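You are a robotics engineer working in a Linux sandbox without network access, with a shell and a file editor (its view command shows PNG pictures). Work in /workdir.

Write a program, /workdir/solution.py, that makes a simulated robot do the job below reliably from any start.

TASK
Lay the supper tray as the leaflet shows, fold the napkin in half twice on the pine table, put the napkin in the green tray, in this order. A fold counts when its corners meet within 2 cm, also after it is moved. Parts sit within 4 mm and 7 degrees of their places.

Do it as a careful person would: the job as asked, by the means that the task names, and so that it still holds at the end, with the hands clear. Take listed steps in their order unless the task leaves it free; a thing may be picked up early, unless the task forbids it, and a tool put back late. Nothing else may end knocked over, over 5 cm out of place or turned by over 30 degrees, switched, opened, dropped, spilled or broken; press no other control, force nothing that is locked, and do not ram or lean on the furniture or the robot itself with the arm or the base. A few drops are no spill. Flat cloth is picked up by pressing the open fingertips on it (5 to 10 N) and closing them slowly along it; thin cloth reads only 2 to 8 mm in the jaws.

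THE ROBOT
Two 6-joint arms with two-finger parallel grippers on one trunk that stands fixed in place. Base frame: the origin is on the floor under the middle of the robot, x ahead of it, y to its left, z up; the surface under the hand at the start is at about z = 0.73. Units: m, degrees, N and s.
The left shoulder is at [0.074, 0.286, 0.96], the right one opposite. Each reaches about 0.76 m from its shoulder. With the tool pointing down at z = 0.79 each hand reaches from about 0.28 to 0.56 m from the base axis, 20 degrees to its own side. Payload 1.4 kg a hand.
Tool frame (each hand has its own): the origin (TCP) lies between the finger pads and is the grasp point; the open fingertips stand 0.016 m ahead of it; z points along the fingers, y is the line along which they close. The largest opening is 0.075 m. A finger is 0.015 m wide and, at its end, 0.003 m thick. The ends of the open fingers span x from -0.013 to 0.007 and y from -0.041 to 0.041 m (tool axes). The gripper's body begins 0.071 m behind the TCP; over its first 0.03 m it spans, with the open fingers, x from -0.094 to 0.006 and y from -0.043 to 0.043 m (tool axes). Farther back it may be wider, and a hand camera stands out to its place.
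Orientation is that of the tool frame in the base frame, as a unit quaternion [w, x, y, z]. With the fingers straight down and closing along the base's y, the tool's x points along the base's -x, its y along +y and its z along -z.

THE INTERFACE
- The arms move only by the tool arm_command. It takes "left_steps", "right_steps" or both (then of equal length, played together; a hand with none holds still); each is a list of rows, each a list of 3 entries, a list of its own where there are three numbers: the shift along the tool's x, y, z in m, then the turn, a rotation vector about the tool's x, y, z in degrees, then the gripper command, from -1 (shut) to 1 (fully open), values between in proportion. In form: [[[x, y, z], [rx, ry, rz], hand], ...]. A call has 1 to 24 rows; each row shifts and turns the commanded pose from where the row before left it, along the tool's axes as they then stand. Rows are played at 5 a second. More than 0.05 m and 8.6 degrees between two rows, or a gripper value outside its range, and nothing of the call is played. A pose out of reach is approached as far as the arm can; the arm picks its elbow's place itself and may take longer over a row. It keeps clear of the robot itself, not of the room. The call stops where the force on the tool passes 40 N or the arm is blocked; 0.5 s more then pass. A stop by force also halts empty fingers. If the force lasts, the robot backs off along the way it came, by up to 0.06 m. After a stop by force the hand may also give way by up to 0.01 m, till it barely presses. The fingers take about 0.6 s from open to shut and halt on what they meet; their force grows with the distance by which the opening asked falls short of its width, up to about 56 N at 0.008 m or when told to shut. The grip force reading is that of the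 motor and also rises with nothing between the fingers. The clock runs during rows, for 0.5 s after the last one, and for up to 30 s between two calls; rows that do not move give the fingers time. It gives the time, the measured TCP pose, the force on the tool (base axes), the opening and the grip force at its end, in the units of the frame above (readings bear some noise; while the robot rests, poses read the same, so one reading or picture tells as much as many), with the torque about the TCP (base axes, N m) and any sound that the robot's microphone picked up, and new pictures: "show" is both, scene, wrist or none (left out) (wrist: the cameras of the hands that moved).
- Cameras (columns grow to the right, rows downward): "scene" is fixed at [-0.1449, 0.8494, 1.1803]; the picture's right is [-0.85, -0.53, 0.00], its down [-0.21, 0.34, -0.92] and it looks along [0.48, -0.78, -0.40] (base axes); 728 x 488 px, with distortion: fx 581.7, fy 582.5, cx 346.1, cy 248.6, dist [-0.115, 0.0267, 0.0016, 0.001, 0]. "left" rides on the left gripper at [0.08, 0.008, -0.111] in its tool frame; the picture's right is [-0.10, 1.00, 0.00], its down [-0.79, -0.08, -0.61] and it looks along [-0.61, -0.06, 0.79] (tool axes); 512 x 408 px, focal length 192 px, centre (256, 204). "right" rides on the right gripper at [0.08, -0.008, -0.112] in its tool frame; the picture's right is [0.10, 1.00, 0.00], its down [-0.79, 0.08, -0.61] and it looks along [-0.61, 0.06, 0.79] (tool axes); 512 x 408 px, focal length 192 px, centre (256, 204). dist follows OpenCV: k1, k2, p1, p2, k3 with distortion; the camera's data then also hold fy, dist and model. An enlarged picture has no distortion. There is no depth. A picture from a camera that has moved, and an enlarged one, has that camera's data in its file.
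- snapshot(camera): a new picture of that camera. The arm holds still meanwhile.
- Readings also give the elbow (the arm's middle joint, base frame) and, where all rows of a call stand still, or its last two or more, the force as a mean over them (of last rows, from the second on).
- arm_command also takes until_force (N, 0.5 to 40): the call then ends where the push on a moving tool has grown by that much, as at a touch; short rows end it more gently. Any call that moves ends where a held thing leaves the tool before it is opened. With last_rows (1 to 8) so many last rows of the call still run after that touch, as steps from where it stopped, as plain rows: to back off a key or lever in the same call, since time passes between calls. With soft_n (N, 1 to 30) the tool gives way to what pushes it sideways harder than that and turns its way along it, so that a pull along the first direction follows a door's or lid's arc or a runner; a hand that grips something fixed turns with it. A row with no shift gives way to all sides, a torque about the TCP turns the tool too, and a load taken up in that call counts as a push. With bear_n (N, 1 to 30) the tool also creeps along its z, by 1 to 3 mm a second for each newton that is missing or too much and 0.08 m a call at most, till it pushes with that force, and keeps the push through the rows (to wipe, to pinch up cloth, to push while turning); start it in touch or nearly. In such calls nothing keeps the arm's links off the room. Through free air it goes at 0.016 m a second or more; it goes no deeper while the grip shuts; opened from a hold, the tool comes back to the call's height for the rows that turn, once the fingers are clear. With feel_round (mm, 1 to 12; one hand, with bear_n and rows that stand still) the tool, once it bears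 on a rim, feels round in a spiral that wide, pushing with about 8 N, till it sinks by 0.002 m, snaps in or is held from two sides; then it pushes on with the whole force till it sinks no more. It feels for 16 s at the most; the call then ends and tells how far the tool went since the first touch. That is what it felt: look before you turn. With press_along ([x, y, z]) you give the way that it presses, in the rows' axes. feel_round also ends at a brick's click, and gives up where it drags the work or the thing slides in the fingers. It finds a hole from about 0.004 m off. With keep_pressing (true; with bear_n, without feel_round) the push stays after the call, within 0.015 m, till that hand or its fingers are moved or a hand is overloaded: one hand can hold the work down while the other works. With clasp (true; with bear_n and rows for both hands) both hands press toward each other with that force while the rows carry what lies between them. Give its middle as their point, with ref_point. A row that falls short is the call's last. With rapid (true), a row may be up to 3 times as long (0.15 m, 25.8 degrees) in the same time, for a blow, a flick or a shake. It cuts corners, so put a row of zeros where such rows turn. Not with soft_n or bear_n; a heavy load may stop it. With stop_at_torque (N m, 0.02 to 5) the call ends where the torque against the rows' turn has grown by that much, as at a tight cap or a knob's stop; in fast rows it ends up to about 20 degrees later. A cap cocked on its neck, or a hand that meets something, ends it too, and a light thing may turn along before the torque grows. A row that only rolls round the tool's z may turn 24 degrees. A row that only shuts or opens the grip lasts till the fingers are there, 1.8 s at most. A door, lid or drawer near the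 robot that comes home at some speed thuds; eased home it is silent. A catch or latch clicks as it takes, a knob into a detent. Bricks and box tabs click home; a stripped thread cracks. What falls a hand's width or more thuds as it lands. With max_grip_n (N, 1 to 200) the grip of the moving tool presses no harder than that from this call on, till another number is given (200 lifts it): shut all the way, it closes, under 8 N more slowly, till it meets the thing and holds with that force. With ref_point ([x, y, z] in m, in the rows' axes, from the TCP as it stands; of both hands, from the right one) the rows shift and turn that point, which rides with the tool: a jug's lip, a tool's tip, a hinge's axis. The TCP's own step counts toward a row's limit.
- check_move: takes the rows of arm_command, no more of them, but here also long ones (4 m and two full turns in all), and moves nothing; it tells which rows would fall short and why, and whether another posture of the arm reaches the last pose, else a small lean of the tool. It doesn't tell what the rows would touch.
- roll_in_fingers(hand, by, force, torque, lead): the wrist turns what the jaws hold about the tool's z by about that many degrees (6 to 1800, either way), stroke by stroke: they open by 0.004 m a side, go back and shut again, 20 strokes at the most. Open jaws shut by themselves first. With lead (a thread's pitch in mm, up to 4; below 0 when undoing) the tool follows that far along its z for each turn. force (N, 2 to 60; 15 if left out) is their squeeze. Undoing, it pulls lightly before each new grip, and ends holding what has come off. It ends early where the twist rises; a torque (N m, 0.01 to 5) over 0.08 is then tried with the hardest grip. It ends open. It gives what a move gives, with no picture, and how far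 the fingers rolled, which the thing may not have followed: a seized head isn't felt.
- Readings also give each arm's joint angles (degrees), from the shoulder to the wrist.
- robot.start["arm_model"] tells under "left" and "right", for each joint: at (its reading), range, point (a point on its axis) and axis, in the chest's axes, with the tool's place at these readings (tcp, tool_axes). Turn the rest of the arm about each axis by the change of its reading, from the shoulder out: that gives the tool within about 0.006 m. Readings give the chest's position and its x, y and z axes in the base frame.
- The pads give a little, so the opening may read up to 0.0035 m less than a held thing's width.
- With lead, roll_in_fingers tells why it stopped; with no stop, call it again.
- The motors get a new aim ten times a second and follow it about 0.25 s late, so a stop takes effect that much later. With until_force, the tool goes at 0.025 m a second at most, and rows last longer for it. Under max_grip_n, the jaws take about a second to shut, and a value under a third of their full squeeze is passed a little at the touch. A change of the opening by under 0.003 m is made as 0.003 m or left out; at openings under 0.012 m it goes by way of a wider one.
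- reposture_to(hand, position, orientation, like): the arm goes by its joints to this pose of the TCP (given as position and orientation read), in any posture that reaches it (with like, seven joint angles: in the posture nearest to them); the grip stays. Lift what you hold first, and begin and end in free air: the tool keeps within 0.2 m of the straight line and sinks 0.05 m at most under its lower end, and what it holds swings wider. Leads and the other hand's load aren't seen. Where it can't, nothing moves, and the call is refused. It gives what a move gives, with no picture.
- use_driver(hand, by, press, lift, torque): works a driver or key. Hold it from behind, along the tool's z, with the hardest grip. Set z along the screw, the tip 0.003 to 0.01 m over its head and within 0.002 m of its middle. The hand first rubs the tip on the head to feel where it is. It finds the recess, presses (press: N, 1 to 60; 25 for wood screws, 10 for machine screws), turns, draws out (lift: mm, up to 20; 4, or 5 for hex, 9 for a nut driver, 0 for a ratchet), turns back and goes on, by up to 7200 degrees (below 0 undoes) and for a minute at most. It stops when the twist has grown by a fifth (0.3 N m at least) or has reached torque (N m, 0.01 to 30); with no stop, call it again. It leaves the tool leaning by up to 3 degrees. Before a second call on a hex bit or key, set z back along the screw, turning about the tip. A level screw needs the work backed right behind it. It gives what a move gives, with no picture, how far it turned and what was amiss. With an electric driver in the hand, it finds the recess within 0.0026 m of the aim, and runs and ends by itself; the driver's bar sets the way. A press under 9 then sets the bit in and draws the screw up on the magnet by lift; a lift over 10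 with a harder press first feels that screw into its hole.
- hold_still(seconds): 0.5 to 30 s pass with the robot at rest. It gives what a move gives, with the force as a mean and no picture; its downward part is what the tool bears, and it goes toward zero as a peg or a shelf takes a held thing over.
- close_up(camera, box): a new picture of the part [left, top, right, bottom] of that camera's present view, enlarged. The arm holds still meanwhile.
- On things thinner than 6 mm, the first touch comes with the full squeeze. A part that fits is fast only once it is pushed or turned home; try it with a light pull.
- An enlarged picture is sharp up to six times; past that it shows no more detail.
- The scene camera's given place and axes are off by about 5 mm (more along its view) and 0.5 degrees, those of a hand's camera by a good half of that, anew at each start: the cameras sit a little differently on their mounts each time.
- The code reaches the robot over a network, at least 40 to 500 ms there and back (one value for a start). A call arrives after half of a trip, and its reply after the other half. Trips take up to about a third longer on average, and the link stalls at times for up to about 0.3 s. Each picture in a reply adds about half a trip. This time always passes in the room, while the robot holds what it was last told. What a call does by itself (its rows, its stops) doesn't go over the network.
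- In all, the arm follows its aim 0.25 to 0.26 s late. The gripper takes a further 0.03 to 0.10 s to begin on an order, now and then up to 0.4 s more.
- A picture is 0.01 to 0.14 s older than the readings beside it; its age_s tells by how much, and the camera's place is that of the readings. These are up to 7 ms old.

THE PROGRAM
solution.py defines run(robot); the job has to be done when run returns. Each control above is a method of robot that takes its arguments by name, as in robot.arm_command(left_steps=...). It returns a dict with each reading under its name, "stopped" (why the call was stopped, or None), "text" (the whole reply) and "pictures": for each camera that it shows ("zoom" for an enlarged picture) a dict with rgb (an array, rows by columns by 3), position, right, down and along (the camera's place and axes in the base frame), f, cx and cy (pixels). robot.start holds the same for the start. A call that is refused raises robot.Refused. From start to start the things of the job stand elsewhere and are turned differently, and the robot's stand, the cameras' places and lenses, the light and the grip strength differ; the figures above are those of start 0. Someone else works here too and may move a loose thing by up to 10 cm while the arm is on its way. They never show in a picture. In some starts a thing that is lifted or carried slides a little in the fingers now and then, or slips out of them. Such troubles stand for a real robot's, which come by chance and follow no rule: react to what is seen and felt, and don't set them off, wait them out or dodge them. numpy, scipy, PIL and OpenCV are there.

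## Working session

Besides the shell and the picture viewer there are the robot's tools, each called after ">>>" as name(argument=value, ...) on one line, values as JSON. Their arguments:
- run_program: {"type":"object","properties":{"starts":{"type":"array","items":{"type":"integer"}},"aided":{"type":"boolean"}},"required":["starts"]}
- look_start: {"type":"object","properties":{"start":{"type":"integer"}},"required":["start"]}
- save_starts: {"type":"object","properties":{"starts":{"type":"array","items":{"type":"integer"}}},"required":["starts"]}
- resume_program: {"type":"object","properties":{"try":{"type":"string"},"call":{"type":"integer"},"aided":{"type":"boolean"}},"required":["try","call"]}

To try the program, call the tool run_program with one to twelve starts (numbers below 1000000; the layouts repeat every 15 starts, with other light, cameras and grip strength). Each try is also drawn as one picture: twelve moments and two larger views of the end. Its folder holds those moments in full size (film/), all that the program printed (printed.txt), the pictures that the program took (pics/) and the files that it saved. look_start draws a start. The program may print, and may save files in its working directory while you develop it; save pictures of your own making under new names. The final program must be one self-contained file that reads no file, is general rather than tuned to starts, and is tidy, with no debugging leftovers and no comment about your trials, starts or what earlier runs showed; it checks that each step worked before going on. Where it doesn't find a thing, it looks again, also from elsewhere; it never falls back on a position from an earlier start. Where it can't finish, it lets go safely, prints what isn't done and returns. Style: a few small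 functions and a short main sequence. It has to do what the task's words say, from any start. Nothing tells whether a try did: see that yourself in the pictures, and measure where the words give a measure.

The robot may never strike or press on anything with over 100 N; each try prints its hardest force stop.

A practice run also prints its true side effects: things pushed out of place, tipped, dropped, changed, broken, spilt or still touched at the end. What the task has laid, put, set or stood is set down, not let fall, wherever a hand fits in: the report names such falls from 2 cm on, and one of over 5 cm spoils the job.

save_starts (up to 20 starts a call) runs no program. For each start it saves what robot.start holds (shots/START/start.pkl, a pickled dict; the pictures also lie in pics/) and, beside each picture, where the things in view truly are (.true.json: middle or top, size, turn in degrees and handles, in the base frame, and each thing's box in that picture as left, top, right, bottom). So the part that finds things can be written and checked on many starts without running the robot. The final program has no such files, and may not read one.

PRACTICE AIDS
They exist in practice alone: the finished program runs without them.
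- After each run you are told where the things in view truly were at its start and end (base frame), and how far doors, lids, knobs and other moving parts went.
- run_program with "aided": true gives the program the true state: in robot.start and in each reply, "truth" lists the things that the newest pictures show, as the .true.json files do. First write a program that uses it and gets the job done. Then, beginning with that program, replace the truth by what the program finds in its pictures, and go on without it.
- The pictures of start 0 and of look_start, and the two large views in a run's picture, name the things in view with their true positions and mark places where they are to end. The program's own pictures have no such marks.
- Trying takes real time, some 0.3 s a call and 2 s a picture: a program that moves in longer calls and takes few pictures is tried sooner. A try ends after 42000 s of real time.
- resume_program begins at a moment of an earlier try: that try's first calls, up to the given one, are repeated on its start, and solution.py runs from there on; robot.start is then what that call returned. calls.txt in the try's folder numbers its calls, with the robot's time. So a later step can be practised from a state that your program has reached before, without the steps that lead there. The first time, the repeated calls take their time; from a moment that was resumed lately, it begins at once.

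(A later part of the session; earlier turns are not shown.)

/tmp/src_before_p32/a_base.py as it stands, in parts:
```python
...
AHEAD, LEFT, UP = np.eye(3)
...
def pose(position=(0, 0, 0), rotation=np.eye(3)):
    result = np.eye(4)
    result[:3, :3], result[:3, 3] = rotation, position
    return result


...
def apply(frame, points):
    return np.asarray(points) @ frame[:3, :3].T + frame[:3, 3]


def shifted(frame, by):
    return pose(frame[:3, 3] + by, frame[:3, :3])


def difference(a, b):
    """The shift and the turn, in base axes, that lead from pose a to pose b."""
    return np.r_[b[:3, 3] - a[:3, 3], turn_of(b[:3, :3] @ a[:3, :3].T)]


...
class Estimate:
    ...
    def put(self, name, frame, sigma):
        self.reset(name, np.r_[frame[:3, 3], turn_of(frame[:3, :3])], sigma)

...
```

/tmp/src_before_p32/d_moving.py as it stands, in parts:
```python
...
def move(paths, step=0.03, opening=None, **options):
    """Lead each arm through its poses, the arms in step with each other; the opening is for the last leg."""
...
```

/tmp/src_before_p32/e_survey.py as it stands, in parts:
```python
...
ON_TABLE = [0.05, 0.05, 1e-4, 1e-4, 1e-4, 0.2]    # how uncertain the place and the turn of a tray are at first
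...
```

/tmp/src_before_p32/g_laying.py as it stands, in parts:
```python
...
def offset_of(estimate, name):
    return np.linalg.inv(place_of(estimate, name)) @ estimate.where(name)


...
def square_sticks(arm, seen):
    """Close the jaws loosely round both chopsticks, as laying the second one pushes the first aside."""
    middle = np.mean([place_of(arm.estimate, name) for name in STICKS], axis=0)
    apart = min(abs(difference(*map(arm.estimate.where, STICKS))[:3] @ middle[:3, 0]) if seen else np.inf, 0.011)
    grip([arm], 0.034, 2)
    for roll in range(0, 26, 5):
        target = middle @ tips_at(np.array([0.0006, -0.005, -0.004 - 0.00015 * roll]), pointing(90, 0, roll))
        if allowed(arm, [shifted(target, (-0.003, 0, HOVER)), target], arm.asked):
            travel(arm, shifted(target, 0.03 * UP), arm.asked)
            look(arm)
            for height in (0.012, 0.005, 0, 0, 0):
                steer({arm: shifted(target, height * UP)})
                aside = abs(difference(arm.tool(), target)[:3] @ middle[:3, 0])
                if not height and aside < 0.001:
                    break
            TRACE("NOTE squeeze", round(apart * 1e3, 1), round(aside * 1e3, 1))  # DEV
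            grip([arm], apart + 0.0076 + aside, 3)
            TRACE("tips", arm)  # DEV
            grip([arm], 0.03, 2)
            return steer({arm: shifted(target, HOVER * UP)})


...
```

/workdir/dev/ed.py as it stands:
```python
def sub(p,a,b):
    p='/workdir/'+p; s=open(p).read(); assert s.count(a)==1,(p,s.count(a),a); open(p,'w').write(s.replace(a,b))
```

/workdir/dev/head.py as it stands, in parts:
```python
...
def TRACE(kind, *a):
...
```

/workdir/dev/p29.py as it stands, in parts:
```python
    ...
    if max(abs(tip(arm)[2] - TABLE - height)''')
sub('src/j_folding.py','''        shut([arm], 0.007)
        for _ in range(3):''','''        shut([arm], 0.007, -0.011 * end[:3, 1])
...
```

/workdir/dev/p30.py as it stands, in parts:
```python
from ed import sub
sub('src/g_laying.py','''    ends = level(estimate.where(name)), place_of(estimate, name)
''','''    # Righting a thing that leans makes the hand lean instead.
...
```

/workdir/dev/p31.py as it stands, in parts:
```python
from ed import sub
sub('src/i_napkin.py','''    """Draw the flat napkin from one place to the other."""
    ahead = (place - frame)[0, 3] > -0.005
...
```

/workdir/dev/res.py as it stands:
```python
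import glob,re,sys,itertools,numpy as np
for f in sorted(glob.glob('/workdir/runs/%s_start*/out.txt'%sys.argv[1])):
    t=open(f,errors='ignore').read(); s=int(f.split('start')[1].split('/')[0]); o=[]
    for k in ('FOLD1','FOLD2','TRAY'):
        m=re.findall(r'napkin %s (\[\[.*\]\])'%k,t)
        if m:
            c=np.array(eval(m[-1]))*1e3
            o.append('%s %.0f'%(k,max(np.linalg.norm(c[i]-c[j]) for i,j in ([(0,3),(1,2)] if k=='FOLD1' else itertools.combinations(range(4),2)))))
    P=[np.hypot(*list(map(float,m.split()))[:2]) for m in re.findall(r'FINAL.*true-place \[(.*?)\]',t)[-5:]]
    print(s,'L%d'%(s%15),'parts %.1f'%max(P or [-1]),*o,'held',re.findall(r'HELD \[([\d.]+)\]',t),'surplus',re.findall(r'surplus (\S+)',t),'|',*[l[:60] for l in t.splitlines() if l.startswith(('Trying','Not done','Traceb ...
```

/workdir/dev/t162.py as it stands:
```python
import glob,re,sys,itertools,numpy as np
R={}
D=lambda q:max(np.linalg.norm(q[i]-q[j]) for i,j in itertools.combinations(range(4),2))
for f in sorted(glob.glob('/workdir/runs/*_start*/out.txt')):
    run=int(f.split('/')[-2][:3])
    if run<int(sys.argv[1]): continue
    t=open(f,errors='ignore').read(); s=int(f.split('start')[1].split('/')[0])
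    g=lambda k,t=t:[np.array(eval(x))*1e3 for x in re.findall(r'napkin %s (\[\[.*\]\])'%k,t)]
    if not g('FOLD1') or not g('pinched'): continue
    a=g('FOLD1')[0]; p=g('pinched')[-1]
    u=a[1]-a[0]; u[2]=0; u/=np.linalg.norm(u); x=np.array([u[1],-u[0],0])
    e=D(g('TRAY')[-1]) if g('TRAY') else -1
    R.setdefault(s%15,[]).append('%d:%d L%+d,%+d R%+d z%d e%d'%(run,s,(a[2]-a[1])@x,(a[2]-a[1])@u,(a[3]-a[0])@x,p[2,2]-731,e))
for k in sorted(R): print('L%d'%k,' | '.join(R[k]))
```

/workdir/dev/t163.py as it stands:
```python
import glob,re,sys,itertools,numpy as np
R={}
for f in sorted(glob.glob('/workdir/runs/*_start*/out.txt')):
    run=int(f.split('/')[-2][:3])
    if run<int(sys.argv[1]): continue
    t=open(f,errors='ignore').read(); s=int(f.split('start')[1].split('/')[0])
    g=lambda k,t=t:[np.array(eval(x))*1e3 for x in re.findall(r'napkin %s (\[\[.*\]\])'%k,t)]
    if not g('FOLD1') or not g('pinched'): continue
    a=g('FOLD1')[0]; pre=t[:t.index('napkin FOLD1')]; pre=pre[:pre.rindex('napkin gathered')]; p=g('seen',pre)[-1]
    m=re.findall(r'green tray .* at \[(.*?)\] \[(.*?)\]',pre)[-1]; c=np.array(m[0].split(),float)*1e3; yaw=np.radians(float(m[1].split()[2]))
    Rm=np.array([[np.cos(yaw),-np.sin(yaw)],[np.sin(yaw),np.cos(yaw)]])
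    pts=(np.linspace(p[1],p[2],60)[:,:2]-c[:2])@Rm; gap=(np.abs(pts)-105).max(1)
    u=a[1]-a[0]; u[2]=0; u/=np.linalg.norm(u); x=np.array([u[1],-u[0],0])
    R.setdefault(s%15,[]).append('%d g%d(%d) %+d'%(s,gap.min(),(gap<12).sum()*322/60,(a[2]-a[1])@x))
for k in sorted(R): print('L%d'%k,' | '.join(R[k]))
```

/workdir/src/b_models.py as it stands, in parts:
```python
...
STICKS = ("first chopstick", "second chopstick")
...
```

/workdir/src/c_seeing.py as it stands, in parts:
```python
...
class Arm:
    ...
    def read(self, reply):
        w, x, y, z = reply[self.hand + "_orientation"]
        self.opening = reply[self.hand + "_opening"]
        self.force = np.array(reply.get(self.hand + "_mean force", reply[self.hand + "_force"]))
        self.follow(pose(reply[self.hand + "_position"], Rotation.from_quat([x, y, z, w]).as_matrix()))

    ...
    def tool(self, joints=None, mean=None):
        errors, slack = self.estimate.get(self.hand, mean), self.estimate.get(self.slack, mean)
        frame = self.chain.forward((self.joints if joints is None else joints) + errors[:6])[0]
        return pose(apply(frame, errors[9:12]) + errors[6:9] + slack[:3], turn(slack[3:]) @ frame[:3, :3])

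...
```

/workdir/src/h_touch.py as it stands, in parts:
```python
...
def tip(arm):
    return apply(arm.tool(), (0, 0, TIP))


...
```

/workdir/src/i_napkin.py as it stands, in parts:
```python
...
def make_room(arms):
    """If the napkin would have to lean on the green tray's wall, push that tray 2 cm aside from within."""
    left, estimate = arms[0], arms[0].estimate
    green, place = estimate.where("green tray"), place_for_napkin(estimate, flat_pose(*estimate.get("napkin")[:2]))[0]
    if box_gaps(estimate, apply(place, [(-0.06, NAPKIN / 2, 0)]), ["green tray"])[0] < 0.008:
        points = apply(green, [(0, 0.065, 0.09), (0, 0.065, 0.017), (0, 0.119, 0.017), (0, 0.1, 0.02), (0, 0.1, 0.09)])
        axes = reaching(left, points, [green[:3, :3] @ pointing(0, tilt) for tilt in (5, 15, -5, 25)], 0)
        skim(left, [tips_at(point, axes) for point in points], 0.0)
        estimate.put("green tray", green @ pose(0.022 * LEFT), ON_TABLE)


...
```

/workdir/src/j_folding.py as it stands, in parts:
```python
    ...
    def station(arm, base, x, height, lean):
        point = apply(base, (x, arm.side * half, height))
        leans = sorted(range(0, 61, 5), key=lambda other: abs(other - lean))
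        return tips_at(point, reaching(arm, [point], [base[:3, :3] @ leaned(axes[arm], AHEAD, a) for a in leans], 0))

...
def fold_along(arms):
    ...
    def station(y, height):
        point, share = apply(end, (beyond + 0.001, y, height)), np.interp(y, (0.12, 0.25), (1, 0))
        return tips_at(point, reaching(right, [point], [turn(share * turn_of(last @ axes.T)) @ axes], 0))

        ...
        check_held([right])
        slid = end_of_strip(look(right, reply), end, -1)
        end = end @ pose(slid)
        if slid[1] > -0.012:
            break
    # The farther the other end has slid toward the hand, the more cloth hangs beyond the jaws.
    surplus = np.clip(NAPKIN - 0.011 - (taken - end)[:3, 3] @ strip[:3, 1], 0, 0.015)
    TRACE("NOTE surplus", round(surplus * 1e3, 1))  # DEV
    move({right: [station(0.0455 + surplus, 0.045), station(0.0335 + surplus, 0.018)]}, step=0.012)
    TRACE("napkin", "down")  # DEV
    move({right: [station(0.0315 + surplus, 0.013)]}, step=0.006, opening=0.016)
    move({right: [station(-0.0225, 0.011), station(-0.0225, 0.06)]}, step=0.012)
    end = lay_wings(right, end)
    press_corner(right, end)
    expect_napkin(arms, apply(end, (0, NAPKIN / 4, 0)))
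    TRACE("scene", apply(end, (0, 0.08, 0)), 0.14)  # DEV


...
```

```bash
cd /workdir/dev; python3 res.py 126; python3 t138.py 126; python3 t163.py 126; python3 t162.py 126; grep -h "NOTE spread\|NOTE strip" ../runs/126_start*/out.txt
```

```text
347 L2 parts 2.2 FOLD1 15 FOLD2 22 TRAY 19 held ['2.9'] surplus ['0.0'] |
422 L2 parts 3.0 FOLD1 15 FOLD2 18 TRAY 12 held ['3.4'] surplus ['0.0'] |
647 L2 parts 4.0 FOLD1 15 FOLD2 22 TRAY 11 held ['2.6'] surplus ['0.0'] |
677 L2 parts 2.0 FOLD1 14 FOLD2 22 TRAY 12 held ['2.7'] surplus ['0.0'] |
126_347 L2  F2 22 end 19 c0 (  8 -14) c1 (  6 -21) c2 (  2 -11) slide  9 sur 0.0 2.9@3.9
126_422 L2  F2 18 end 12 c0 (  7 -11) c1 ( 12 -13) c2 (  2 -10) slide 10 sur 0.0 3.4@5.5
126_647 L2  F2 22 end 11 c0 (  4 -14) c1 (  1 -22) c2 ( -1 -16) slide  9 sur 0.0 2.6@5.1
126_677 L2  F2 22 end 12 c0 (  6 -14) c1 (  3 -21) c2 (  1 -12) slide  7 sur 0.0 2.7@4.5
4 [  6.1 -13.1   5.5 -19.3   1.1 -12.4] [1.6 1.4 4.1 3.6 1.1 2.2]
L2 347 g1(139) -1 | 422 g2(134) -4 | 647 g5(75) -1 | 677 g4(107) -4
L2 126:347 L-1,+6 R-6 z0 e19 | 126:422 L-4,+7 R-4 z0 e12 | 126:647 L-1,+8 R-1 z0 e11 | 126:677 L-4,+6 R-5 z0 e12
   NOTE spread [17. -6.  7.] gain 71 slack 28 [1, 2] 
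   NOTE spread [ 15. -10.   2.] gain 46 slack 7 [0, 2] 
   NOTE spread [ 1. -2.  1.] gain 2 slack 7 [0, 2] 
   NOTE strip [ 0.201 -0.136] 6
   NOTE spread [ 1. -2.  1.] gain 2 slack 5 [0, 2] 
   NOTE strip run 8
   NOTE spread [15. -6.  7.] gain 70 slack 32 [1, 2] 
   NOTE spread [12. -4. -1.] gain 24 slack 8 [0, 2] 
   NOTE spread [ 1. -2.  0.] gain 0 slack 8 [0, 2] 
   NOTE strip [ 0.2   -0.132] 6
   NOTE spread [ 1. -2.  0.] gain 0 slack 8 [0, 2] 
   NOTE strip run 7
   NOTE spread [ 17. -12.   5.] gain 68 slack 30 [1, 2] 
   NOTE spread [11.  0.  2.] gain 24 slack 8 [0, 2] 
   NOTE spread [ 1.  1. -1.] gain 1 slack 7 [0, 2] 
   NOTE strip [ 0.201 -0.134] 6
   NOTE spread [ 2.  1. -1.] gain 2 slack 8 [0, 2] 
   NOTE strip run 7
   NOTE spread [19. -8.  6.] gain 79 slack 28 [1, 2] 
   NOTE spread [10. -5. -0.] gain 21 slack 4 [0, 2] 
   NOTE spread [ 1.  1. -0.] gain 0 slack 4 [0, 2] 
   NOTE strip [ 0.2   -0.134] 6
   NOTE spread [ 1.  1. -0.] gain 0 slack 4 [0, 2] 
   NOTE strip run 11
```

```bash
cd /workdir/dev; cat res.py | head -30; for s in 647 422; do echo == $s; grep -n "FINAL\|NOTE squeeze\|off \(first\|second\)" ../runs/126_start$s/out.txt | cut -c1-170 | tail -14; done; for s in 347 422 647 677; do grep -h "napkin \(FOLD1\|down\|FOLD2\|creased\|TRAY\)" ../runs/126_start$s/out.txt | cut -c1-140; echo; done
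```

```text
import glob,re,sys,itertools,numpy as np
for f in sorted(glob.glob('/workdir/runs/%s_start*/out.txt'%sys.argv[1])):
    t=open(f,errors='ignore').read(); s=int(f.split('start')[1].split('/')[0]); o=[]
    for k in ('FOLD1','FOLD2','TRAY'):
        m=re.findall(r'napkin %s (\[\[.*\]\])'%k,t)
        if m:
            c=np.array(eval(m[-1]))*1e3
            o.append('%s %.0f'%(k,max(np.linalg.norm(c[i]-c[j]) for i,j in ([(0,3),(1,2)] if k=='FOLD1' else itertools.combinations(range(4),2)))))
    P=[np.hypot(*list(map(float,m.split()))[:2]) for m in re.findall(r'FINAL.*true-place \[(.*?)\]',t)[-5:]]
    print(s,'L%d'%(s%15),'parts %.1f'%max(P or [-1]),*o,'held',re.findall(r'HELD \[([\d.]+)\]',t),'surplus',re.findall(r'surplus (\S+)',t),'|',*[l[:60] for l in t.splitlines() if l.startswith(('Trying','Not done','Traceback'))])
== 647
456:FINAL   ERR rice bowl est-true [-0.6  0.   1.3] true-place [-1.5  0.  -0.2] tilt 0.8 0 yaw 0.0 98.0
457:FINAL   ERR relish dish est-true [-0.7 -0.2  1.5] true-place [-1.   1.  -0.2] tilt 0.4 0 yaw -0.0 89.0
458:FINAL   ERR tea cup est-true [ 0.3 -0.4  0.4] true-place [-2.   1.   0.3] tilt 1.0 0 yaw -0.0 96.0
459:FINAL   ERR first chopstick est-true [-0.1  0.3 -0.6] true-place [4. 0. 0.] tilt 0.6 0 yaw -0.4 90.0
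460:FINAL   ERR second chopstick est-true [ 0.   0.3 -0.6] true-place [1. 0. 0.] tilt 0.6 0 yaw -0.3 90.0
462:   off first chopstick [ 3.9  0.3 -0.6] 0.6
474:   NOTE squeeze 8.1 0.8
500:   off first chopstick [ 2.7  0.  -1. ] 0.4
501:   off second chopstick [-0.4  0.1 -0.7] 0.6
502:FINAL   ERR rice bowl est-true [-0.8 -0.7  0.7] true-place [-1.5  0.  -0.2] tilt 0.7 0 yaw -0.0 98.0
503:FINAL   ERR relish dish est-true [-1.1 -0.2  1.1] true-place [-1.   1.  -0.2] tilt 0.4 0 yaw -0.0 89.0
504:FINAL   ERR tea cup est-true [-0.4 -0.6  0.2] true-place [-2.   1.   0.3] tilt 1.1 0 yaw -0.0 96.0
505:FINAL   ERR first chopstick est-true [-1.3  0.  -1. ] true-place [4. 0. 0.] tilt 0.4 0 yaw -0.6 90.0
506:FINAL   ERR second chopstick est-true [-0.4  0.1 -0.7] true-place [-0.  0.  0.] tilt 0.6 0 yaw -0.3 90.0
== 422
456:FINAL   ERR rice bowl est-true [ 0.6 -0.8  1.1] true-place [-1.5  0.  -0.2] tilt 0.5 0 yaw 0.0 99.0
457:FINAL   ERR relish dish est-true [-0.3 -0.7  1.7] true-place [ 1.   2.  -0.2] tilt 0.2 0 yaw -0.0 89.0
458:FINAL   ERR tea cup est-true [0.5 0.5 0.3] true-place [-1.  -2.   0.3] tilt 0.9 0 yaw 0.0 97.0
459:FINAL   ERR first chopstick est-true [ 0.5 -0.1 -0.8] true-place [3. 0. 0.] tilt 0.7 0 yaw -0.4 90.0
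460:FINAL   ERR second chopstick est-true [ 0.9 -0.  -0.8] true-place [-0. -1.  0.] tilt 0.7 0 yaw -0.5 90.0
462:   off first chopstick [ 3.5 -0.1 -0.8] 0.7
478:   NOTE squeeze 8.4 1.8
504:   off first chopstick [ 2.8  0.3 -0.6] 0.6
505:   off second chopstick [ 0.4 -0.7 -0.7] 0.7
506:FINAL   ERR rice bowl est-true [-0.6 -0.7  1.1] true-place [-1.5  0.  -0.2] tilt 0.7 0 yaw 0.0 99.0
507:FINAL   ERR relish dish est-true [-1.4 -0.2  1.4] true-place [ 1.   2.  -0.2] tilt 0.4 0 yaw -0.0 89.0
508:FINAL   ERR tea cup est-true [0.1 2.  0.4] true-place [-1.  -2.   0.3] tilt 0.9 0 yaw -0.0 97.0
509:FINAL   ERR first chopstick est-true [-0.2  0.3 -0.6] true-place [3. 0. 0.] tilt 0.6 0 yaw -0.4 90.0
510:FINAL   ERR second chopstick est-true [ 0.4  0.3 -0.7] true-place [-0. -1.  0.] tilt 0.7 0 yaw -0.5 90.0
  napkin FOLD1 [[0.609, -0.297, 0.731], [0.579, 0.024, 0.732], [0.577, 0.03, 0.731], [0.601, -0.284, 0.731]] 0.744 0.53
  napkin down [[0.609, -0.289, 0.731], [0.577, -0.206, 0.756], [0.572, -0.21, 0.738], [0.6, -0.276, 0.731]] 0.78 0.25
  napkin FOLD2 [[0.609, -0.289, 0.731], [0.608, -0.296, 0.731], [0.603, -0.287, 0.733], [0.6, -0.276, 0.731]] 0.753 0.28
  napkin creased [[0.609, -0.285, 0.731], [0.607, -0.282, 0.732], [0.608, -0.264, 0.734], [0.6, -0.272, 0.731]] 0.755 0.28
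  napkin TRAY [[0.452, 0.182, 0.736], [0.45, 0.185, 0.737], [0.45, 0.201, 0.739], [0.442, 0.192, 0.736]] 0.762 0.27

  napkin FOLD1 [[0.608, -0.293, 0.731], [0.578, 0.027, 0.732], [0.573, 0.034, 0.731], [0.602, -0.279, 0.731]] 0.744 0.53
  napkin down [[0.61, -0.285, 0.731], [0.578, -0.202, 0.764], [0.565, -0.205, 0.751], [0.602, -0.275, 0.731]] 0.767 0.25
  napkin FOLD2 [[0.61, -0.285, 0.731], [0.615, -0.287, 0.732], [0.605, -0.285, 0.733], [0.602, -0.275, 0.731]] 0.761 0.27
  napkin creased [[0.61, -0.285, 0.731], [0.614, -0.282, 0.732], [0.605, -0.278, 0.733], [0.602, -0.275, 0.731]] 0.757 0.27
  napkin TRAY [[0.45, 0.169, 0.736], [0.453, 0.175, 0.737], [0.445, 0.178, 0.738], [0.441, 0.175, 0.736]] 0.758 0.27

  napkin FOLD1 [[0.606, -0.295, 0.731], [0.577, 0.025, 0.732], [0.575, 0.033, 0.732], [0.603, -0.28, 0.731]] 0.745 0.53
  napkin down [[0.607, -0.287, 0.731], [0.565, -0.2, 0.759], [0.564, -0.204, 0.741], [0.602, -0.273, 0.731]] 0.773 0.25
  napkin FOLD2 [[0.607, -0.287, 0.731], [0.605, -0.295, 0.731], [0.603, -0.289, 0.732], [0.602, -0.273, 0.731]] 0.76 0.27
  napkin creased [[0.607, -0.281, 0.731], [0.608, -0.277, 0.731], [0.607, -0.273, 0.733], [0.602, -0.268, 0.731]] 0.757 0.27
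  napkin TRAY [[0.453, 0.174, 0.736], [0.453, 0.179, 0.737], [0.451, 0.184, 0.738], [0.446, 0.183, 0.736]] 0.764 0.27

  napkin FOLD1 [[0.609, -0.297, 0.731], [0.579, 0.023, 0.732], [0.574, 0.029, 0.731], [0.602, -0.285, 0.731]] 0.745 0.53
  napkin down [[0.608, -0.291, 0.731], [0.575, -0.215, 0.748], [0.573, -0.214, 0.746], [0.601, -0.279, 0.731]] 0.792 0.25
  napkin FOLD2 [[0.608, -0.292, 0.731], [0.606, -0.3, 0.731], [0.603, -0.291, 0.733], [0.601, -0.279, 0.731]] 0.751 0.28
  napkin creased [[0.607, -0.292, 0.731], [0.608, -0.29, 0.732], [0.604, -0.281, 0.733], [0.601, -0.279, 0.731]] 0.748 0.28
  napkin TRAY [[0.45, 0.166, 0.736], [0.449, 0.17, 0.738], [0.445, 0.177, 0.739], [0.443, 0.175, 0.736]] 0.753 0.27
```

```bash
cd /workdir/dev; n=$(grep -n "NOTE spread" ../runs/126_start677/out.txt | head -1 | cut -d: -f1); sed -n $((n-18)),$((n))p ../runs/126_start677/out.txt | cut -c1-190
```

```text
#105 close_up {'camera': 'right', 'box': [204, 89, 313, 201]}
   fit r tea cup 76 76 75 0.09 arm [0. 0. 0.] [0. 0. 0.] at [ 0.3607 -0.4301  0.7347] [-0.7 -0.2  0.3]
   off tea cup [-1.7 -1.  -0.3] 0.7
   way 0 0.5 0.0 0.012
#107 t=124.1   r3 [ 0.357 -0.43   0.869] F[-0.4, 0.0, 0.2] o=74.5 g=0
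   reaching left 0 1
#108 t=126.1   l5 [0.362 0.295 0.834] F[1.2, -0.3, 0.0] o=0.0 g=45
#109 t=128.2   l7 [0.364 0.296 0.76 ] F[-1.0, 0.4, 0.7] o=0.0 g=44
#110 t=129.1   l1 [0.361 0.294 0.758] F[-0.4, 0.4, 1.1] o=0.0 g=45
   steer [-1.2  0.4 -0.4]
#111 t=133.6   l19 [0.358 0.328 0.827] F[0.6, -0.5, 0.0] o=0.0 g=45
#112 t=136.7 {'show': 'wrist'}  l12 [0.314 0.106 1.026] F[0.0, -0.1, -0.8] o=75.1 g=0 r12 [ 0.315 -0.192  1.03 ] F[0.0, 0.0, 0.7] o=74.5 g=0
   fit r tray 57 55 55 0.23 arm [-0.1 -0.7 -0.3] [-0.2  0.  -0.1] at [ 0.3319 -0.3353  0.73  ] [0.  0.  0.3]
   fit r green tray 41 26 25 0.01 arm [ 0. -0.  0.] [ 0. -0. -0.] at [0.3572 0.2539 0.73  ] [-0.   0.   3.4]
   fit l green tray 47 26 26 0.1 arm [-0.5  0.  -0.3] [-0.   0.1  0.1] at [0.3587 0.2522 0.73  ] [-0.   0.   3.1]
   fit l tray 73 72 72 0.12 arm [-1.   0.5  0.7] [-0.1 -0.  -0. ] at [ 0.3319 -0.3353  0.73  ] [0.  0.  0.3]
   corners [[607, 172], [291, 131], [315, -162], [621, -157]] [1, 1, 1, 1]
  napkin seen [[0.628, -0.159, 0.731], [0.611, 0.164, 0.732], [0.296, 0.129, 0.763], [0.314, -0.163, 0.755]] 0.765 0.95
   NOTE spread [19. -8.  6.] gain 79 slack 28 [1, 2] 
```

```bash
cd /workdir/dev; cat > t165.py <<'E'
import glob,re,sys,numpy as np
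A=[]
for f in sorted(glob.glob('/workdir/runs/*_start*/out.txt')):
    run=int(f.split('/')[-2][:3])
    if run<int(sys.argv[1]): continue
    t=open(f,errors='ignore').read(); s=int(f.split('start')[1].split('/')[0])
    F=re.findall(r'FINAL   ERR (first|second) chopstick est-true \[(.*?)\] true-place \[(.*?)\]',t)
    if not F: continue
    v=[(float(b.split()[0]),float(c.split()[0])) for a,b,c in F]
    pre=re.findall(r'ERR (first|second) chopstick est-true \[(.*?)\] true-place \[(.*?)\]',t[:t.index('NOTE squeeze')]) if 'NOTE squeeze' in t else []
    l={a:float(c.split()[0]) for a,b,c in pre}
    A.append([v[-2][1],v[-1][1],v[-2][0],v[-1][0],len(v)//2])
    if len(v)>2 or max(abs(v[-2][1]),abs(v[-1][1]))>2.5: print(run,s,'L%d'%(s%15),'laid',l,'->',[(v[i][1],v[i+1][1]) for i in range(0,len(v),2)],'esterr',[v[i][0] for i in range(0,len(v),2)],re.findall(r'squeeze (.*)',t))
A=np.array(A); print(len(A),A.mean(0).round(2),A.std(0).round(2))
for k in (0,1): print(dict(zip(*np.unique(A[:,k],return_counts=True))))
E
python3 t165.py 98; grep "green tray" ../runs/126_start677/out.txt | cut -c1-150 | tail -32 | awk 'NR%3==0'
```

```text
98 362 L2 laid {'first': 0.5, 'second': -1.0} -> [(3.5, -2.0), (1.5, -3.0)] esterr [-0.1, 0.4] ['8.7 0.2', '7.7 0.0']
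98 363 L3 laid {'first': -1.5, 'second': -1.0} -> [(1.5, -1.0), (1.5, -4.0)] esterr [1.4, 0.4] ['11.5 1.0', '8.7 0.7']
99 380 L5 laid {'first': 2.0, 'second': 1.0} -> [(1.0, 0.0), (0.0, -1.0)] esterr [-0.4, 0.0] ['9.8 0.0', '9.3 0.1']
99 382 L7 laid {'first': 1.0, 'second': -1.0} -> [(1.0, -2.0), (3.0, -1.0), (3.0, -1.0)] esterr [0.1, 0.3, 0.3] ['10.2 0.1', '8.3 0.2', '7.5 0.7']
99 385 L10 laid {'first': -1.0, 'second': -1.0} -> [(-1.0, -1.0), (-1.0, -2.0)] esterr [-1.9, 0.4] ['11.0 0.2', '11.0 0.3']
105 432 L12 laid {'first': -1.0, 'second': -1.0} -> [(-3.0, -2.0)] esterr [0.9] ['11.0 0.4']
105 440 L5 laid {'first': -2.0, 'second': -3.0} -> [(-2.0, -3.0)] esterr [1.2] ['11.0 0.5']
105 457 L7 laid {'first': 0.0, 'second': 0.0} -> [(4.0, -1.0)] esterr [-1.4] ['8.5 0.8']
122 650 L5 laid {'first': 0.0, 'second': -2.0} -> [(-2.0, -3.0)] esterr [0.3] ['11.0 0.9']
126 422 L2 laid {'first': 3.0, 'second': 2.0} -> [(3.0, -0.0), (3.0, -0.0)] esterr [0.5, -0.2] ['11.0 0.2', '8.4 1.8']
126 647 L2 laid {'first': -1.0, 'second': 1.0} -> [(4.0, 1.0), (4.0, -0.0)] esterr [-0.1, -1.3] ['11.0 0.9', '8.1 0.8']
87 [ 0.18 -1.17  0.39  0.43  1.09] [1.38 1.03 0.62 0.5  0.33]
{np.float64(-3.0): np.int64(1), np.float64(-2.0): np.int64(8), np.float64(-1.0): np.int64(18), np.float64(-0.5): np.int64(3), np.float64(0.0): np.int64(20), np.float64(0.5): np.int64(4), np.float64(1.0): np.int64(18), np.float64(1.5): np.int64(4), np.float64(2.0): np.int64(6), np.float64(2.5): np.int64(1), np.float64(3.0): np.int64(2), np.float64(4.0): np.int64(2)}
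{np.float64(-4.0): np.int64(1), np.float64(-3.0): np.int64(3), np.float64(-2.0): np.int64(31), np.float64(-1.0): np.int64(35), np.float64(-0.0): np.int64(10), np.float64(1.0): np.int64(6), np.float64(2.0): np.int64(1)}
   fit l green tray 96 76 76 0.12 arm [ 1.3  3.9 -0. ] [ 0.2 -0.7  0.2] at [0.3582 0.2349 0.73  ] [0.  0.  3.7]
   find green tray [ 0.118  0.492 -0.362  0.   ]
   fit r green tray 46 45 45 0.13 arm [-2.1 -1.5  2.5] [ 0.4 -0.1  0.1] at [0.3618 0.2332 0.73  ] [-0.   0.   3.2]
   fit l green tray 47 26 26 0.1 arm [-0.5  0.  -0.3] [-0.   0.1  0.1] at [0.3587 0.2522 0.73  ] [-0.   0.   3.1]
   fit r green tray 44 44 44 0.0 arm [-0.3 -0.2  0.3] [0.1 0.  0.1] at [0.3591 0.2348 0.73  ] [0.  0.  3.1]
   fit l green tray 47 47 47 0.0 arm [-0.  -0.5 -0.3] [-0.1 -0.   0. ] at [0.3597 0.2403 0.73  ] [-0.   0.   2.8]
   fit r green tray 20 20 20 0.01 arm [-0.   0.1 -0.2] [-0.  0.  0.] at [0.3602 0.2408 0.73  ] [-0.   0.   2.8]
   fit l green tray 46 46 46 0.01 arm [ 0.1 -0.6 -0.2] [-0.1 -0.   0. ] at [0.3604 0.2404 0.73  ] [-0.   0.   2.7]
   fit r green tray 43 43 43 0.01 arm [-0.4 -0.9  1. ] [ 0.2 -0.   0. ] at [0.3608 0.2403 0.73  ] [-0.   0.   2.8]
   fit l green tray 46 46 46 0.0 arm [-0.1 -0.1 -0.1] [-0. -0.  0.] at [0.3607 0.2404 0.73  ] [-0.   0.   2.7]
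```

```bash
cd /workdir/dev; python3 - <<'E'
from ed import sub
sub('src/i_napkin.py','''        points = apply(green, [(0, 0.065, 0.09), (0, 0.065, 0.017), (0, 0.119, 0.017), (0, 0.1, 0.02), (0, 0.1, 0.09)])
''','''        points = apply(green, [(0, 0.065, 0.09), (0, 0.065, 0.017), (0, 0.122, 0.017)])
''')
sub('src/i_napkin.py','''        estimate.put("green tray", green @ pose(0.022 * LEFT), ON_TABLE)
''','''        pushed = (tip(left) - green[:3, 3]) @ green[:3, 1] - 0.097
        TRACE("NOTE pushed", round(pushed * 1e3, 1))  # DEV
        estimate.put("green tray", green @ pose(pushed * LEFT), ON_TABLE)
        move({left: [shifted(left.tool(), (0, -0.015, height)) for height in (0, 0.07)]}, step=0.015)
''')
sub('src/g_laying.py','''    apart = min(abs(difference(*map(arm.estimate.where, STICKS))[:3] @ middle[:3, 0]) if seen else np.inf, 0.011)
''','''    first, second = (offset_of(arm.estimate, name)[0, 3] * seen for name in STICKS)
    apart = min(abs(0.011 + second - first), 0.011)
    ahead = 0.0006 - np.clip((first + second) / 4, -0.0012, 0.0012)    # so that a pair that lies aside is pushed back
''')
sub('src/g_laying.py','np.array([0.0006, -0.005,','np.array([ahead, -0.005,')
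sub('src/j_folding.py','station(0.0455 + surplus, 0.045), station(0.0335 + surplus, 0.018)','station(0.0465 + surplus, 0.045), station(0.0345 + surplus, 0.018)')
sub('src/j_folding.py','station(0.0315 + surplus, 0.013)','station(0.0325 + surplus, 0.013)')
E
cd ..; python3 dev/build.py; awk 'length>120 && !/DEV/' src/*.py
```

```text
2096 lines
```

>>> run_program(starts=[647,422,677], aided=true)

```text
start 647: the program ran to its end; ended at 395 s after 310 calls; force stops 0; side effects: none; picture: runs/127_start647/film.png
truly, at the start (base frame, m): rice bowl middle [0.527, -0.211, 0.757], turned 98.0 degrees; relish dish middle [0.48, -0.416, 0.743], turned 88.0 degrees; tea cup middle [0.563, -0.382, 0.759], turned 96.0 degrees; long chopstick middle [0.27, -0.046, 0.747], turned 100.0 degrees; long chopstick middle [0.308, -0.04, 0.747], turned 100.0 degrees; napkin middle [0.457, 0.002, 0.736], its own corners [[0.628, -0.159, 0.731], [0.611, 0.164, 0.732], [0.297, 0.149, 0.75], [0.314, -0.163, 0.755]], 98% lying open; pine table top [0.598, -0.06, 0.73], turned 90.0 degrees; basket top [0.368, 0.228, 0.735], turned -87.0 degrees; chopstick stand middle [0.289, -0.043, 0.736], turned -80.0 degrees; supper tray middle [0.333, -0.335, 0.742], turned -90.0 degrees; green tray middle [0.368, 0.228, 0.745], turned -87.0 degrees
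truly, at the end (base frame, m): rice bowl middle [0.355, -0.256, 0.762], turned 99.0 degrees; relish dish middle [0.363, -0.351, 0.748], turned 88.0 degrees; tea cup middle [0.364, -0.43, 0.764], turned 97.0 degrees; long chopstick middle [0.274, -0.336, 0.753], turned 90.0 degrees; long chopstick middle [0.285, -0.335, 0.753], turned 90.0 degrees; napkin middle [0.359, 0.245, 0.738], its own corners [[0.449, 0.175, 0.736], [0.447, 0.178, 0.737], [0.443, 0.185, 0.739], [0.442, 0.184, 0.736]], 27% lying open; pine table top [0.598, -0.06, 0.73], turned 90.0 degrees; basket top [0.366, 0.242, 0.735], turned -87.0 degrees; green tray middle [0.366, 0.242, 0.745], turned -87.0 degrees; chopstick stand middle [0.289, -0.043, 0.736], turned -80.0 degrees; supper tray middle [0.333, -0.335, 0.742], turned -90.0 degrees

start 422: the program ran to its end; ended at 389 s after 316 calls; force stops 0; side effects: none; picture: runs/127_start422/film.png
truly, at the start (base frame, m): rice bowl middle [0.527, -0.211, 0.757], turned 98.0 degrees; relish dish middle [0.48, -0.416, 0.743], turned 88.0 degrees; tea cup middle [0.563, -0.382, 0.759], turned 96.0 degrees; long chopstick middle [0.27, -0.046, 0.747], turned 100.0 degrees; long chopstick middle [0.308, -0.04, 0.747], turned 100.0 degrees; napkin middle [0.457, 0.002, 0.736], its own corners [[0.628, -0.159, 0.731], [0.611, 0.164, 0.732], [0.297, 0.149, 0.75], [0.314, -0.163, 0.755]], 98% lying open; pine table top [0.598, -0.06, 0.73], turned 90.0 degrees; basket top [0.368, 0.228, 0.735], turned -87.0 degrees; chopstick stand middle [0.289, -0.043, 0.736], turned -80.0 degrees; supper tray middle [0.333, -0.335, 0.742], turned -90.0 degrees; green tray middle [0.368, 0.228, 0.745], turned -87.0 degrees
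truly, at the end (base frame, m): rice bowl middle [0.354, -0.258, 0.762], turned 100.0 degrees; relish dish middle [0.363, -0.351, 0.748], turned 88.0 degrees; tea cup middle [0.363, -0.429, 0.764], turned 96.0 degrees; long chopstick middle [0.271, -0.335, 0.753], turned 90.0 degrees; long chopstick middle [0.283, -0.336, 0.753], turned 90.0 degrees; napkin middle [0.361, 0.245, 0.738], its own corners [[0.446, 0.171, 0.736], [0.445, 0.172, 0.737], [0.442, 0.182, 0.739], [0.442, 0.181, 0.736]], 27% lying open; pine table top [0.598, -0.06, 0.73], turned 90.0 degrees; basket top [0.367, 0.242, 0.735], turned -87.0 degrees; supper tray middle [0.333, -0.335, 0.742], turned -90.0 degrees; green tray middle [0.367, 0.242, 0.745], turned -87.0 degrees; chopstick stand middle [0.289, -0.043, 0.736], turned -80.0 degrees

start 677: the program ran to its end; ended at 404 s after 309 calls; force stops 0; side effects: none; picture: runs/127_start677/film.png
truly, at the start (base frame, m): rice bowl middle [0.527, -0.211, 0.757], turned 98.0 degrees; relish dish middle [0.48, -0.416, 0.743], turned 88.0 degrees; tea cup middle [0.563, -0.382, 0.759], turned 96.0 degrees; long chopstick middle [0.27, -0.046, 0.747], turned 100.0 degrees; long chopstick middle [0.308, -0.04, 0.747], turned 100.0 degrees; napkin middle [0.457, 0.002, 0.736], its own corners [[0.628, -0.159, 0.731], [0.611, 0.164, 0.732], [0.297, 0.149, 0.75], [0.314, -0.163, 0.755]], 98% lying open; pine table top [0.598, -0.06, 0.73], turned 90.0 degrees; basket top [0.368, 0.228, 0.735], turned -87.0 degrees; supper tray middle [0.333, -0.335, 0.742], turned -90.0 degrees; chopstick stand middle [0.289, -0.043, 0.736], turned -80.0 degrees; green tray middle [0.368, 0.228, 0.745], turned -87.0 degrees
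truly, at the end (base frame, m): rice bowl middle [0.356, -0.257, 0.762], turned 99.0 degrees; relish dish middle [0.363, -0.352, 0.748], turned 89.0 degrees; tea cup middle [0.363, -0.431, 0.764], turned 96.0 degrees; long chopstick middle [0.273, -0.335, 0.753], turned 90.0 degrees; long chopstick middle [0.281, -0.336, 0.753], turned 90.0 degrees; napkin middle [0.357, 0.252, 0.738], its own corners [[0.441, 0.178, 0.737], [0.44, 0.179, 0.738], [0.435, 0.185, 0.739], [0.437, 0.185, 0.736]], 27% lying open; pine table top [0.598, -0.06, 0.73], turned 90.0 degrees; basket top [0.367, 0.244, 0.735], turned -87.0 degrees; green tray middle [0.367, 0.244, 0.745], turned -87.0 degrees; chopstick stand middle [0.289, -0.043, 0.736], turned -80.0 degrees; supper tray middle [0.333, -0.335, 0.742], turned -90.0 degrees
```

```bash
cd /workdir/dev; python3 res.py 127; python3 t138.py 127; python3 t163.py 127; python3 t162.py 127; python3 t165.py 127; for f in ../runs/127_start*/out.txt; do grep -A8 "NOTE pushed" $f | grep "pushed\|green tray" | cut -c1-150; done
```

```text
422 L2 parts 2.0 FOLD1 8 FOLD2 16 TRAY 12 held ['2.6'] surplus ['0.0'] |
647 L2 parts 2.2 FOLD1 9 FOLD2 15 TRAY 12 held ['2.9'] surplus ['0.0'] |
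677 L2 parts 2.2 FOLD1 7 FOLD2 12 TRAY 9 held ['2.7'] surplus ['0.0'] |
127_422 L2  F2 16 end 12 c0 (  3  -7) c1 (  4 -15) c2 ( -0  -3) slide  8 sur 0.0 2.6@4.2
127_647 L2  F2 15 end 12 c0 (  5  -9) c1 (  5 -15) c2 (  0  -7) slide  8 sur 0.0 2.9@6.0
127_677 L2  F2 12 end  9 c0 (  2  -6) c1 (  1 -12) c2 ( -3  -3) slide  6 sur 0.0 2.7@4.9
3 [  3.3  -7.4   3.  -14.   -1.1  -4.3] [1.5 1.  1.4 1.4 1.5 2. ]
L2 422 g7(48) -5 | 647 g2(91) +0 | 677 g5(69) -2
L2 127:422 L-5,+4 R-2 z0 e12 | 127:647 L+0,+6 R-4 z0 e12 | 127:677 L-2,+3 R-2 z0 e9
3 [0.67 0.   0.2  0.13 1.  ] [1.25 1.63 0.16 0.17 0.  ]
{np.float64(-1.0): np.int64(1), np.float64(1.0): np.int64(1), np.float64(2.0): np.int64(1)}
{np.float64(-2.0): np.int64(1), np.float64(-0.0): np.int64(1), np.float64(2.0): np.int64(1)}
   NOTE pushed 13.5
   fit r green tray 45 45 45 0.01 arm [-0. -0.  0.] [ 0. -0. -0.] at [0.3594 0.2404 0.73  ] [0. 0. 3.]
   fit l green tray 48 48 48 0.0 arm [-0.  -0.7 -0.5] [-0.1  0.  -0. ] at [0.3607 0.244  0.73  ] [-0.   0.   2.8]
   NOTE pushed 13.9
   fit r green tray 44 44 44 0.01 arm [-0.1 -0.   0. ] [ 0. -0. -0.] at [0.3588 0.2412 0.73  ] [-0.   0.   3.2]
   fit l green tray 46 46 46 0.01 arm [ 0.1 -0.8 -0.5] [-0.1  0.  -0. ] at [0.3602 0.2454 0.73  ] [-0.  0.  3.]
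   NOTE pushed 14.5
   fit r green tray 44 44 44 0.02 arm [-0.1 -0.   0. ] [ 0. -0. -0.] at [0.3586 0.2395 0.73  ] [-0.   0.   2.8]
   fit l green tray 47 47 47 0.02 arm [-0.  -0.9 -0.6] [-0.2 -0.   0. ] at [0.3603 0.2447 0.73  ] [-0.   0.   2.5]
```

```bash
cd /workdir/dev; python3 - <<'E'
from ed import sub
sub('src/i_napkin.py','(0, 0.122, 0.017)])','(0, 0.13, 0.017)])')
E
cd ..; python3 dev/build.py final; awk 'length>120' solution.py; grep -c "TRACE\|DEV" solution.py; cp solution.py dev/final_128.py; python3 -m pyflakes solution.py 2>&1 | head
```

```text
1933 lines
0
python3.13: No module named pyflakes
```

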